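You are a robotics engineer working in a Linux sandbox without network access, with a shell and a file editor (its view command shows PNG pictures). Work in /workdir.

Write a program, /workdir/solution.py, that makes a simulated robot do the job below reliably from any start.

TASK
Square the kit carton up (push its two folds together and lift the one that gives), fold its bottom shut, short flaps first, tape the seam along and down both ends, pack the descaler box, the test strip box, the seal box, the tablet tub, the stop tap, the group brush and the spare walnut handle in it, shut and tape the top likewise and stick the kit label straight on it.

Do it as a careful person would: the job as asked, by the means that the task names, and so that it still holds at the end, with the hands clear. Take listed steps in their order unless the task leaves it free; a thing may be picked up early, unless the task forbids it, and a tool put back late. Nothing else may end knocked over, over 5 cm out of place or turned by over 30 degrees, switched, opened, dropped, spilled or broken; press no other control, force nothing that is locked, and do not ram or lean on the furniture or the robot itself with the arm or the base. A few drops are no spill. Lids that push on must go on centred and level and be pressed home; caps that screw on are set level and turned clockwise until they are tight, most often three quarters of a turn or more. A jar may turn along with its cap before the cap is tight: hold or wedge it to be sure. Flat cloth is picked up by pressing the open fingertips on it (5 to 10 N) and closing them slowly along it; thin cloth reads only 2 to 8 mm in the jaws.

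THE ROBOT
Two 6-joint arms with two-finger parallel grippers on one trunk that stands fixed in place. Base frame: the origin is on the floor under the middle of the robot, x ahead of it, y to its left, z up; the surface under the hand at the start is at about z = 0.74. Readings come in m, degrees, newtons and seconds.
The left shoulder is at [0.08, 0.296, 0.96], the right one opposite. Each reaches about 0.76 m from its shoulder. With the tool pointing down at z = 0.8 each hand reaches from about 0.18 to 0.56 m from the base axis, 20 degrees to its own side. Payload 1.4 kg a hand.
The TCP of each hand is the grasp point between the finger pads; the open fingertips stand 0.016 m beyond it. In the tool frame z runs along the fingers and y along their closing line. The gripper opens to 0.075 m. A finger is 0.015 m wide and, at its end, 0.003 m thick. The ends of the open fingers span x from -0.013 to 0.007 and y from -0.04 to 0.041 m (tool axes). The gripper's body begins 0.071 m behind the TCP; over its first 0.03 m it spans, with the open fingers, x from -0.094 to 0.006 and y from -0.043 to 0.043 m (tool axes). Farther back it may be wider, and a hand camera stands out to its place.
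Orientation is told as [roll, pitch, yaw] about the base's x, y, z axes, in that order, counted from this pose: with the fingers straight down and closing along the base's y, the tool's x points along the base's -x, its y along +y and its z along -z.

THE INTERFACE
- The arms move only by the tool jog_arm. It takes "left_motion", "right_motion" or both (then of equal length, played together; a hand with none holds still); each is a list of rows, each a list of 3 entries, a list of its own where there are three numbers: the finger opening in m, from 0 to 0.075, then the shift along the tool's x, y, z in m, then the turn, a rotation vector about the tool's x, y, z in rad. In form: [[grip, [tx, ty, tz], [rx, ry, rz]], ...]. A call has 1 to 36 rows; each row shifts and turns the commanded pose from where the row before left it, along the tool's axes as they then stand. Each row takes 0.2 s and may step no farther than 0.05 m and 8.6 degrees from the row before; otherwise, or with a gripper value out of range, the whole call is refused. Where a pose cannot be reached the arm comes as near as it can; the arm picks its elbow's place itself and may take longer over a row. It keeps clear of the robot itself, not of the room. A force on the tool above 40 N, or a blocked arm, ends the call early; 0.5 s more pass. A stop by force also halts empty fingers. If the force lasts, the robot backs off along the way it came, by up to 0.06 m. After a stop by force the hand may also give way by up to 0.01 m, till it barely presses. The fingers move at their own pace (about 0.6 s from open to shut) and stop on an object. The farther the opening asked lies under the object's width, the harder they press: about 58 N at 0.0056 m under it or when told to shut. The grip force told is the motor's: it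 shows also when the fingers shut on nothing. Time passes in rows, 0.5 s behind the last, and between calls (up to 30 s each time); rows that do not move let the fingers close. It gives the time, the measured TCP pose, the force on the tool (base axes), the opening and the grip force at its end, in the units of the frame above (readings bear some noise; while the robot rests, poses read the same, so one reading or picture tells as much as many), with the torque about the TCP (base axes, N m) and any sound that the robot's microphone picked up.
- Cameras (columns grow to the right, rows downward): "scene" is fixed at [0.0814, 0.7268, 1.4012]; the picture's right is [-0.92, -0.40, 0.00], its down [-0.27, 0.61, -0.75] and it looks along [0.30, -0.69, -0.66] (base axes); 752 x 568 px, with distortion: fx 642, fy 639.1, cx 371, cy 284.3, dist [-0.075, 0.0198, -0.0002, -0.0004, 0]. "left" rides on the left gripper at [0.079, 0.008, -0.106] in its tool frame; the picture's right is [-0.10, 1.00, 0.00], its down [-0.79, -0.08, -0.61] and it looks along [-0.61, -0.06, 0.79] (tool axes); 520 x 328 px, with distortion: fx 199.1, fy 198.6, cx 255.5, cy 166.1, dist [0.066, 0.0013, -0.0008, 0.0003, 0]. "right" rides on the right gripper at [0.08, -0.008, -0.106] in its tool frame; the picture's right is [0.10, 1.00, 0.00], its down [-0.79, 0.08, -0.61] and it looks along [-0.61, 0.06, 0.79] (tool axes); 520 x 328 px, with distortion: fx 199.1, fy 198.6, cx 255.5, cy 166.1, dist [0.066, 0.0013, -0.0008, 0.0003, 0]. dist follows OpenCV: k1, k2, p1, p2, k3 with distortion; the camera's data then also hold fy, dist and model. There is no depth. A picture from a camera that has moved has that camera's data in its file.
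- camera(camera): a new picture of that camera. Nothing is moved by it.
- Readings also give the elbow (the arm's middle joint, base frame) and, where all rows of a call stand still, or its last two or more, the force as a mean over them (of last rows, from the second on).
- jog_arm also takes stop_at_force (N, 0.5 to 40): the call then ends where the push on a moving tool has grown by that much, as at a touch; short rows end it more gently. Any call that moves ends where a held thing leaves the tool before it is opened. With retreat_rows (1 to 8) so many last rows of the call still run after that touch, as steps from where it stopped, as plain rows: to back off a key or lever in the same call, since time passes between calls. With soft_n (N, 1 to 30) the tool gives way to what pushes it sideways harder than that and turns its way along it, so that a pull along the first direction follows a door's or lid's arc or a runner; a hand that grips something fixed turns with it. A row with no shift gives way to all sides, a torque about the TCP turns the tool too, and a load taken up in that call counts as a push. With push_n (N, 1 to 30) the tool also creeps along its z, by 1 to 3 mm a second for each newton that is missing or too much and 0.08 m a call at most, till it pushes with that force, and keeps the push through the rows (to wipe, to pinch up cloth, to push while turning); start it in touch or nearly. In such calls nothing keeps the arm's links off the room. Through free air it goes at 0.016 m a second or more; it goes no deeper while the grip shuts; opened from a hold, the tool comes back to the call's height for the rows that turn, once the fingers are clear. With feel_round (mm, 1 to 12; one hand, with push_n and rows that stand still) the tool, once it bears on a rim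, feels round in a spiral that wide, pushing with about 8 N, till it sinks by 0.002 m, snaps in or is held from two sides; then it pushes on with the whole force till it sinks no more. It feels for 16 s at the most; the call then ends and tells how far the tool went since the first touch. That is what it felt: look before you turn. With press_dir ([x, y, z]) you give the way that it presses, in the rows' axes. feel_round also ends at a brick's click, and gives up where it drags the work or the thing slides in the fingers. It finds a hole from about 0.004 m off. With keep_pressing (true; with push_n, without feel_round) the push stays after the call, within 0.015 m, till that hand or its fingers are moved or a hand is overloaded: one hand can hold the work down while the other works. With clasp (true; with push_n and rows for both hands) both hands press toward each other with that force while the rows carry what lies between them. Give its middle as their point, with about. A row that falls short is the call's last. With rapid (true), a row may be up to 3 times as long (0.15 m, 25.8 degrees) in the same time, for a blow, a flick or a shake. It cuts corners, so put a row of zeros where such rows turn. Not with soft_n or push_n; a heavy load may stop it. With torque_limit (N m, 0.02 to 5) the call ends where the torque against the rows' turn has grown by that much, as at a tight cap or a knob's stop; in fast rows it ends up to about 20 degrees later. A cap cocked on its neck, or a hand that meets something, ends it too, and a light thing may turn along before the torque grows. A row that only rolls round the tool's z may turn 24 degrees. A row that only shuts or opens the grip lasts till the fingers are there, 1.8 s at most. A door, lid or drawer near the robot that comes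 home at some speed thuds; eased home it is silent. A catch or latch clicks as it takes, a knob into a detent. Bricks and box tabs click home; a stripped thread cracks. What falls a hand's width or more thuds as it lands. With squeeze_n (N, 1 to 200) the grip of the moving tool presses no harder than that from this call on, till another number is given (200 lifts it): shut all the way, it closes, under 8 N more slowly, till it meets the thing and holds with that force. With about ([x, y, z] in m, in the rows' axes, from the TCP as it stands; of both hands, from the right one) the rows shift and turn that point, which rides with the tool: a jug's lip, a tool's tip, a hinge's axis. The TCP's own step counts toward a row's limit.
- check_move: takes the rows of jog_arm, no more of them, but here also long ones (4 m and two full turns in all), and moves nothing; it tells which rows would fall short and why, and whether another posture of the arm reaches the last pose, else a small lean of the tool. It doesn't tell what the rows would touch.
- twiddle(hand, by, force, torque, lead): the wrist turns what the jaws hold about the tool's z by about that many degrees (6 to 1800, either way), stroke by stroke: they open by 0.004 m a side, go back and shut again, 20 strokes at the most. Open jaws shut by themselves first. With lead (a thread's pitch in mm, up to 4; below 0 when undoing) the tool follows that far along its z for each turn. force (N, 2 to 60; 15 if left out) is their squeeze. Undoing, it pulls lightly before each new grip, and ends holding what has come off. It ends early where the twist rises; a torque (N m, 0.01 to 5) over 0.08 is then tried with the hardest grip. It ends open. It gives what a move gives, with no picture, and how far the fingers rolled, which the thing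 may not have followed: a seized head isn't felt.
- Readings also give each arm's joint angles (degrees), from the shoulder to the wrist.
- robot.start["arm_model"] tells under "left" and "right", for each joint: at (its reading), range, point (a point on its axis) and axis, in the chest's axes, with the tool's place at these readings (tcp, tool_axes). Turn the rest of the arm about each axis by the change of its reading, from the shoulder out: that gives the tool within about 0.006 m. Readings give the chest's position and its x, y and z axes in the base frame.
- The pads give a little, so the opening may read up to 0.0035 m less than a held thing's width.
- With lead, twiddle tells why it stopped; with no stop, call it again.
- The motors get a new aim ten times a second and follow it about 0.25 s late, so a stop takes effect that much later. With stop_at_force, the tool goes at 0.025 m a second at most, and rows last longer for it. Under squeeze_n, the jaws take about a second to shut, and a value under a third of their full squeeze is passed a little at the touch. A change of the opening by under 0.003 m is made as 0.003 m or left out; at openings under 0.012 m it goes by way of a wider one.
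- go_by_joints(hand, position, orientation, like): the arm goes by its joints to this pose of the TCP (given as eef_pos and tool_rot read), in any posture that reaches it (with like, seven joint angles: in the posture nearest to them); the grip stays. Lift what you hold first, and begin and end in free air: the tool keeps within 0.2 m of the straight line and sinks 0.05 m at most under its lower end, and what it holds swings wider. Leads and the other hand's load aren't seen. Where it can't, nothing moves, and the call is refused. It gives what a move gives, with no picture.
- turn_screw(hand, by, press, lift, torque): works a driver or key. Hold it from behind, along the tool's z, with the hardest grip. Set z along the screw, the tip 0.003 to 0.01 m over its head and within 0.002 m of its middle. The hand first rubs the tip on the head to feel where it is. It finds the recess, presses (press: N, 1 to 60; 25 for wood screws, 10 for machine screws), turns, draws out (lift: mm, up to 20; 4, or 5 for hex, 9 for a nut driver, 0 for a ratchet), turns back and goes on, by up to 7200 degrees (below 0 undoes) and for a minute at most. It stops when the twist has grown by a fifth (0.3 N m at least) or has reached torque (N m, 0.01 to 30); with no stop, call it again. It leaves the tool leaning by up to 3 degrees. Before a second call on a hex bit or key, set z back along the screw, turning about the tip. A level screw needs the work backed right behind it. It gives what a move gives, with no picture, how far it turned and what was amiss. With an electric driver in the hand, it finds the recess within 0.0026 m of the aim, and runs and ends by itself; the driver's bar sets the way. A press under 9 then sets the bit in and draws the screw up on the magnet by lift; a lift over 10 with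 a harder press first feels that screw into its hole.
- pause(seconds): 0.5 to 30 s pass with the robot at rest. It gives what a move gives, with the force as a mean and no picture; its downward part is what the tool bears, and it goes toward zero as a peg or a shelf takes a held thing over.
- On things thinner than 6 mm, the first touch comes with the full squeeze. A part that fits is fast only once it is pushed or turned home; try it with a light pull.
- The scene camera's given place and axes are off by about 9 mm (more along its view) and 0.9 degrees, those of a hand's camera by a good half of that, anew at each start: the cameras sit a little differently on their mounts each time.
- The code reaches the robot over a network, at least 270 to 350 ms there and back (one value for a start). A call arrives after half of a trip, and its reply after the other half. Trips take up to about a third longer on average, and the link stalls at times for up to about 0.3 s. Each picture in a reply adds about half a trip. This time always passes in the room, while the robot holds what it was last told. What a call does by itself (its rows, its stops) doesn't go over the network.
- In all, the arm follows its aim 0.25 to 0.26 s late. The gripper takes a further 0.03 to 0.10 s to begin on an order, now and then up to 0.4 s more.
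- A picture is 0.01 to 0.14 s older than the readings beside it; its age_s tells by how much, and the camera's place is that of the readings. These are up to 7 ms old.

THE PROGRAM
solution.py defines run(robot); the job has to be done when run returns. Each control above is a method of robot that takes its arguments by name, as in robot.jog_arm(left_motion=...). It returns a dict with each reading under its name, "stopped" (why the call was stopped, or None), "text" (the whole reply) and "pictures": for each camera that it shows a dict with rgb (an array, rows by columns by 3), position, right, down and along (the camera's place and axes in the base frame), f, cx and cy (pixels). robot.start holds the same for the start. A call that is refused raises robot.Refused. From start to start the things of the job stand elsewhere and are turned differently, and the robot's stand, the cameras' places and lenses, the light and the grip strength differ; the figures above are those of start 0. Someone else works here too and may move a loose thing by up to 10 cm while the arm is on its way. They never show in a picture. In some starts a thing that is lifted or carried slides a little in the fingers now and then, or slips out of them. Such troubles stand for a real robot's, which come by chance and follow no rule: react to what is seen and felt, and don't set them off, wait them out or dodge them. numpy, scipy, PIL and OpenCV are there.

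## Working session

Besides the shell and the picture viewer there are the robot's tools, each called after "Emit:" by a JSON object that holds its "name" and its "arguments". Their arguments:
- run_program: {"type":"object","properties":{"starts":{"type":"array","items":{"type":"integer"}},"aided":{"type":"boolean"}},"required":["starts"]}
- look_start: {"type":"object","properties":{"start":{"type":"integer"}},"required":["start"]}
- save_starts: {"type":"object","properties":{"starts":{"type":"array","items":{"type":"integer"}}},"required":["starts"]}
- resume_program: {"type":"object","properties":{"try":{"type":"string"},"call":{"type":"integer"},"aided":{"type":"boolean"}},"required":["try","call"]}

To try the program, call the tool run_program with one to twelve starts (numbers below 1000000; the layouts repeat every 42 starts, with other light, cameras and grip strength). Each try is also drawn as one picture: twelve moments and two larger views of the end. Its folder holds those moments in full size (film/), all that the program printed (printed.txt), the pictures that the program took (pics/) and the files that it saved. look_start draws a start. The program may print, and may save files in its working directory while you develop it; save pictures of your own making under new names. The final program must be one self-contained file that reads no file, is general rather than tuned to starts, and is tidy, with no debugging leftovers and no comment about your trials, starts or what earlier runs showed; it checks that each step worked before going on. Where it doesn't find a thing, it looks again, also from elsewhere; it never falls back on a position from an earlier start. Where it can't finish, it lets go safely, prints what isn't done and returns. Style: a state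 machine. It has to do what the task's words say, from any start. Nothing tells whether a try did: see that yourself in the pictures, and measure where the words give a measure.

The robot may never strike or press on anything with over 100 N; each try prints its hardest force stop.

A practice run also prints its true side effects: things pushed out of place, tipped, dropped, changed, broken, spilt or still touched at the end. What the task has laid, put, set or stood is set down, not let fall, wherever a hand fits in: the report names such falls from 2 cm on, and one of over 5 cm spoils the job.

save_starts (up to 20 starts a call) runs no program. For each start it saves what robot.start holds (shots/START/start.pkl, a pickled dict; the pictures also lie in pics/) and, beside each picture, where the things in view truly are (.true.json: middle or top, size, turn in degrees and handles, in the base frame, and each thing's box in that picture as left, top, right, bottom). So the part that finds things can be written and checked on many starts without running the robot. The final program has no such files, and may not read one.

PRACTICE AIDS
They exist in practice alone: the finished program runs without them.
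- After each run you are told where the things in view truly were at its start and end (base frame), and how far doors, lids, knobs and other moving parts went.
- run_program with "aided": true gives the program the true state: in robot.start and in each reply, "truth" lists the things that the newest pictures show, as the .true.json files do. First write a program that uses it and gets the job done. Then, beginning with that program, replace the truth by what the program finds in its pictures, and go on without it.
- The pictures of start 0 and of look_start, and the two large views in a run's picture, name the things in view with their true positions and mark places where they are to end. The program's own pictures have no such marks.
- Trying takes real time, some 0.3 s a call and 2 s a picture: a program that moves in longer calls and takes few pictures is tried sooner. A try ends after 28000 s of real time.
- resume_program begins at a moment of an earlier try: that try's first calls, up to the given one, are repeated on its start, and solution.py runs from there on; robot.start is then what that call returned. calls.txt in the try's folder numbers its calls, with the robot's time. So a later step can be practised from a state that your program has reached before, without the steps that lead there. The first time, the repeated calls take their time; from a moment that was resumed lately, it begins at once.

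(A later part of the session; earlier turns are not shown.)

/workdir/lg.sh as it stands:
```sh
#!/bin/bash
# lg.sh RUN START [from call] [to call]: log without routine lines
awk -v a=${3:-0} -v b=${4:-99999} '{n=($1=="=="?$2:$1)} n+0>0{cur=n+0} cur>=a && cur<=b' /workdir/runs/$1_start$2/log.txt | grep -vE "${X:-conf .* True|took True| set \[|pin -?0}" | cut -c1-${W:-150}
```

View /workdir/runs/087_start13/film.png

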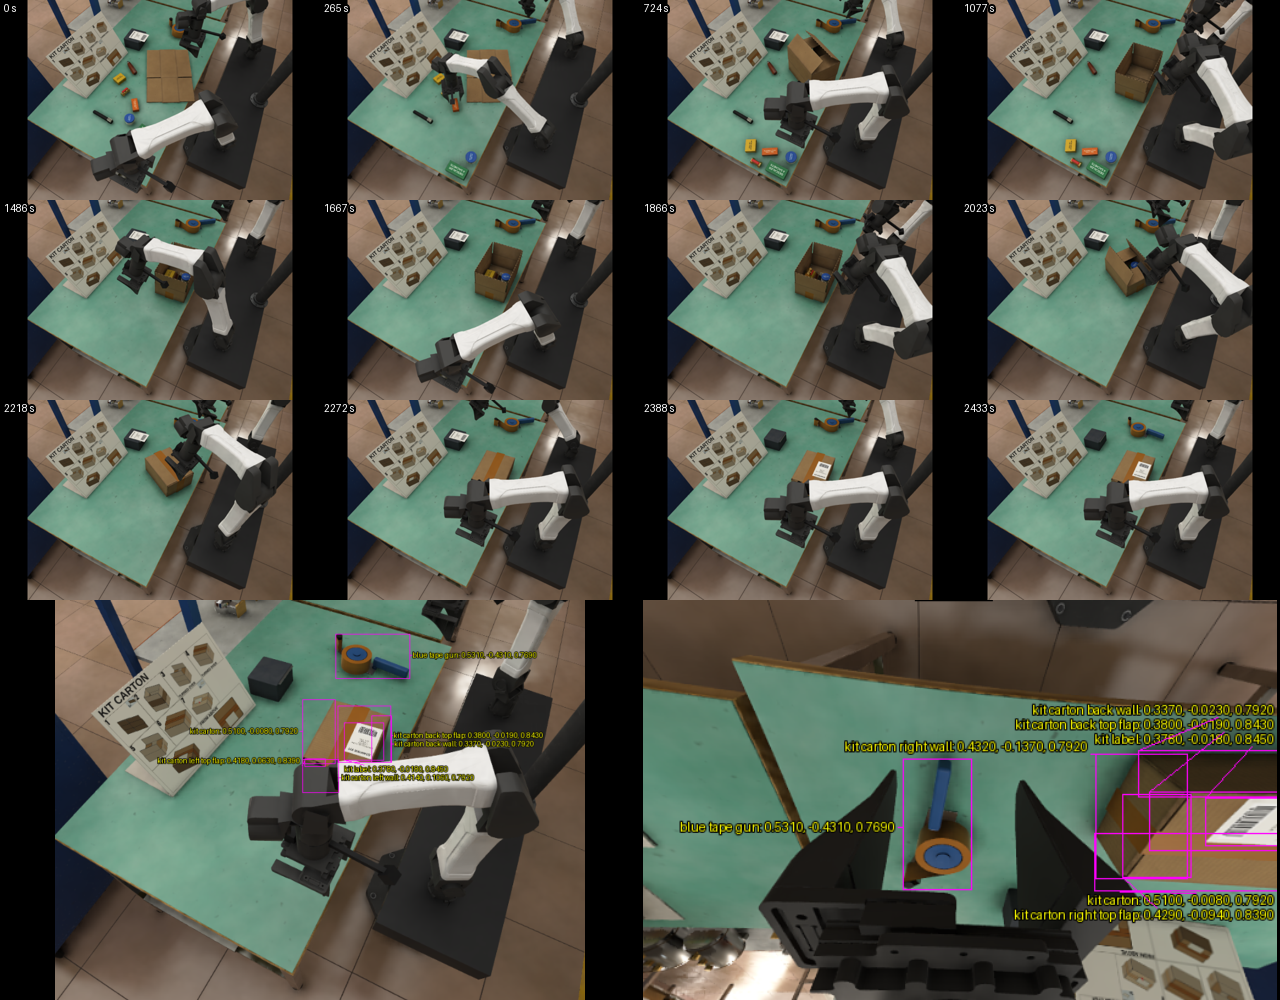

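```bash
cd /workdir; W=150 ./lg.sh 087 48 101 370 | grep -v '^!!' | sed -n '12,60p'; echo; W=150 ./lg.sh 087 46 101 540 | grep -v '^!!' | sed -n '14,75p'
```

```text
156 take seal box l at[0.45 0.33] el102 w50 lean0 tilt0
165 275s shut | l [0.453 0.328 0.763] off[ 0  0 -1] 0d g49  y-90 t0 th=2 
172 take stop tap l at[0.43 0.17] el94 w52 lean0 tilt0
178 298s shut | l [0.426 0.172 0.758] off[-2 -1 -3] 0d g52  y-90 t0 th=2 
186 take nut handle r at[ 0.7  -0.04] el48 w30 lean-48 tilt18
197 336s shut | r [ 0.657 -0.05   0.771] off[ 0 -1 -1] 0d g0  y-90 t0 th=2 
204 spot nut handle True q0.47 v1.9 1,4,4
204 took False r z[-0.7 -0.5 -0.6] tw0 gap75
204 take nut handle r at[ 0.71 -0.04] el51 w30 lean-43 tilt30
215 360s shut | r [ 0.655 -0.059  0.775] off[1 1 2] 0d g0  y-90 t0 th=2 
222 spot nut handle True q0.53 v1.9 1,5,2
222 took False r z[ 0.5  0.7 -0.5] tw0 gap75
222 take nut handle r at[ 0.71 -0.04] el52 w30 lean-43 tilt30
229 382s shut | r [ 0.655 -0.059  0.772] off[ 0  1 -1] 0d g0  y-90 t0 th=2 
236 spot nut handle True q0.48 v1.9 2,3,3
236 took False r z[ 0.5  0.7 -0.5] tw0 gap75
236 take nut handle r at[ 0.71 -0.04] el52 w30 lean-48 tilt18
245 406s shut | r [ 0.664 -0.045  0.773] off[ 3 -1  1] 1d g0  y-90 t0 th=2 
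252 spot nut handle True q0.50 v1.9 4,2,3
252 took False r z[ 0.7  0.5 -0.6] tw0 gap75
252 take nut handle r at[ 0.71 -0.04] el50 w30 lean-43 tilt30
263 431s shut | r [ 0.653 -0.059  0.769] off[-2  0 -4] 1d g0  y-90 t0 th=2 
270 spot nut handle True q0.52 v1.9 1,4,2
270 took False r z[ 0.5  0.7 -0.5] tw0 gap75
Trouble in clear: the spare walnut handle could not be picked up
== 270 439s recover
278 SEE q0.92 n3 462 29 y-89 s1 f0/0 err [-2  4 -2] max 6 y-90 t0 th=2 
== 278 451s clear
278 take nut handle r at[ 0.71 -0.04] el53 w30 lean-43 tilt30
286 470s shut | r [ 0.654 -0.059  0.77 ] off[ 0  0 -3] 0d g0  y-90 t0 th=2 
293 spot nut handle True q0.53 v1.9 1,5,4
293 took False r z[ 0.5  0.7 -0.5] tw0 gap75
293 take nut handle r at[ 0.71 -0.04] el52 w30 lean-48 tilt18
303 495s shut | r [ 0.659 -0.045  0.772] off[2 0 0] 0d g0  th=2 
310 spot nut handle True q0.49 v1.9 2,3,2
310 took False r z[ 0.7  0.5 -0.6] tw0 gap75
310 take nut handle r at[ 0.71 -0.04] el54 w30 lean-43 tilt30
323 522s shut | r [ 0.652 -0.057  0.772] off[-1  0 -2] 0d g0  th=2 
330 spot nut handle True q0.52 v1.9 0,5,3
330 took False r z[ 0.5  0.7 -0.5] tw0 gap75
330 take nut handle r at[ 0.71 -0.04] el52 w30 lean-48 tilt18
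341 548s shut | r [ 0.66  -0.04   0.774] off[1 1 2] 1d g1  th=2 
348 spot nut handle True q0.48 v1.9 3,3,2
348 took False r z[ 0.7  0.5 -0.6] tw0 gap75
348 take nut handle r at[ 0.71 -0.04] el54 w30 lean-43 tilt30
357 572s shut | r [ 0.655 -0.056  0.772] off[ 0  1 -1] 1d g0  th=2 
364 spot nut handle True q0.53 v1.9 1,4,2
364 took False r z[ 0.5  0.7 -0.5] tw0 gap75
Trouble in clear: the spare walnut handle could not be picked up

192 320s shut | r [ 0.67  -0.058  0.775] off[ 1  0 -1] 0d g39  y-89 t0 th=2 
200 spot stop tap True q0.67 v1.0 -1,4,2
200 took False r z[-0.  -0.8 -0.6] tw0 gap74
200 take stop tap r at[ 0.69 -0.05] el60 w52 lean-53 tilt0
207 342s shut | r [ 0.67  -0.06   0.776] off[-1  0  0] 0d g0  y-89 t0 th=2 
214 spot stop tap True q0.64 v1.0 -1,3,1
214 took False r z[-0.  -0.8 -0.6] tw10 gap75
214 take stop tap l at[ 0.7  -0.03] el41 w52 lean-53 tilt0
227 374s shut | l [ 0.677 -0.025  0.774] off[-2  2 -2] 1d g0  y-89 t0 th=2 
234 spot stop tap True q0.65 v2.0 -1,5,5
234 took False l z[-0.  -0.8 -0.6] tw-10 gap75
234 take stop tap r at[ 0.7  -0.04] el46 w52 lean-53 tilt0
248 408s shut | r [ 0.672 -0.039  0.773] off[-1 -2 -3] 0d g0  y-89 t0 th=2 
255 spot stop tap True q0.63 v2.0 -2,2,4
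255 took False r z[-0.  -0.8 -0.6] tw0 gap74
255 take stop tap r at[ 0.7  -0.04] el54 w52 lean-53 tilt0
268 433s shut | r [ 0.676 -0.041  0.772] off[ 1 -3 -4] 1d g0  y-89 t0 th=2 
275 spot stop tap True q0.62 v2.0 -2,1,4
275 took False r z[-0.  -0.8 -0.6] tw10 gap75
275 take stop tap l at[ 0.71 -0.02] el41 w52 lean-53 tilt-6
289 467s shut | l [ 0.691 -0.007  0.776] off[ 1 -1 -1] 1d g0  y-89 t0 th=2 
296 spot stop tap True q0.62 v2.0 -2,1,5
296 took False l z[-0.2 -0.8 -0.6] tw-10 gap75
296 take stop tap l at[ 0.7  -0.03] el42 w52 lean-53 tilt-6
307 491s shut | l [ 0.684 -0.019  0.77 ] off[-1  2 -6] 1d g0  y-89 t0 th=2 
314 spot stop tap True q0.65 v2.0 -2,4,4
314 took False l z[-0.2 -0.8 -0.6] tw-10 gap75
314 take stop tap l at[ 0.71 -0.05] el31 w52 lean-53 tilt-6
331 spot stop tap True q0.65 v2.0 -2,4,5
331 took False l z[-0.2 -0.8 -0.6] tw-10 gap75
331 take stop tap l at[ 0.71 -0.05] el30 w52 lean-53 tilt-6
343 537s shut | l [ 0.683 -0.045  0.775] off[-1  0 -2] 1d g0  y-89 t0 th=2 
350 spot stop tap True q0.65 v2.0 -2,4,3
350 took False l z[-0.2 -0.8 -0.6] tw-10 gap75
350 take stop tap l at[ 0.71 -0.05] el31 w52 lean-53 tilt-6
363 564s shut | l [ 0.679 -0.04   0.759] off[ -6   5 -18] 2d g0  y-89 t0 th=2 
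370 spot stop tap True q0.65 v2.0 -2,4,5
370 took False l z[-0.2 -0.8 -0.6] tw-10 gap75
370 take stop tap l at[ 0.71 -0.05] el38 w52 lean-53 tilt-11
380 587s shut | l [ 0.681 -0.04   0.775] off[-3  1 -4] 1d g0  y-89 t0 th=2 
387 spot stop tap True q0.63 v2.0 -1,5,2
387 took False l z[-0.3 -0.8 -0.6] tw0 gap74
387 take stop tap l at[ 0.71 -0.05] el31 w52 lean-53 tilt-6
399 613s shut | l [ 0.684 -0.046  0.779] off[-1  1  2] 1d g0  y-89 t0 th=2 
406 spot stop tap True q0.65 v2.0 -1,4,3
406 took False l z[-0.2 -0.8 -0.6] tw-10 gap75
Trouble in clear: the stop tap could not be picked up
== 406 620s recover
414 SEE q0.92 n3 460 -24 y-88 s1 f0/0 err [-1  3 -2] max 4 y-89 t0 th=2 
== 414 629s clear
414 take stop tap r at[ 0.71 -0.05] el54 w52 lean-53 tilt0
426 652s shut | r [ 0.681 -0.058  0.772] off[-1 -4 -3] 1d g0  y-89 t0 th=2 
433 spot stop tap True q0.64 v2.0 -2,2,3
433 took False r z[-0.  -0.8 -0.6] tw10 gap75
433 take stop tap r at[ 0.71 -0.03] el55 w52 lean-53 tilt11
443 676s shut | r [ 0.685 -0.04   0.777] off[-1 -3 -2] 0d g0  y-89 t0 th=2 
450 spot stop tap True q0.65 v2.0 -2,3,3
450 took False r z[ 0.3 -0.8 -0.6] tw0 gap74
450 take stop tap l at[ 0.71 -0.02] el40 w52 lean-53 tilt-6
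459 705s shut | l [ 0.692 -0.008  0.769] off[-3  2 -8] 1d g0  y-89 t0 th=2 
466 spot stop tap True q0.65 v2.0 -1,3,3
466 took False l z[-0.2 -0.8 -0.6] tw0 gap74
```

```bash
cd /workdir && cat src/ORDER && wc -l src/*.py
```

```text
core.py
plan.py
motion.py
camera.py
things.py
survey.py
carry.py
fold.py
tape.py
pack.py
label.py
job.py
   166 src/camera.py
   214 src/carry.py
   242 src/core.py
   193 src/dev.py
     6 src/devtail.py
   356 src/fold.py
   321 src/job.py
   102 src/label.py
   230 src/motion.py
    73 src/pack.py
   121 src/plan.py
   160 src/survey.py
   189 src/tape.py
   384 src/things.py
  2757 total
```

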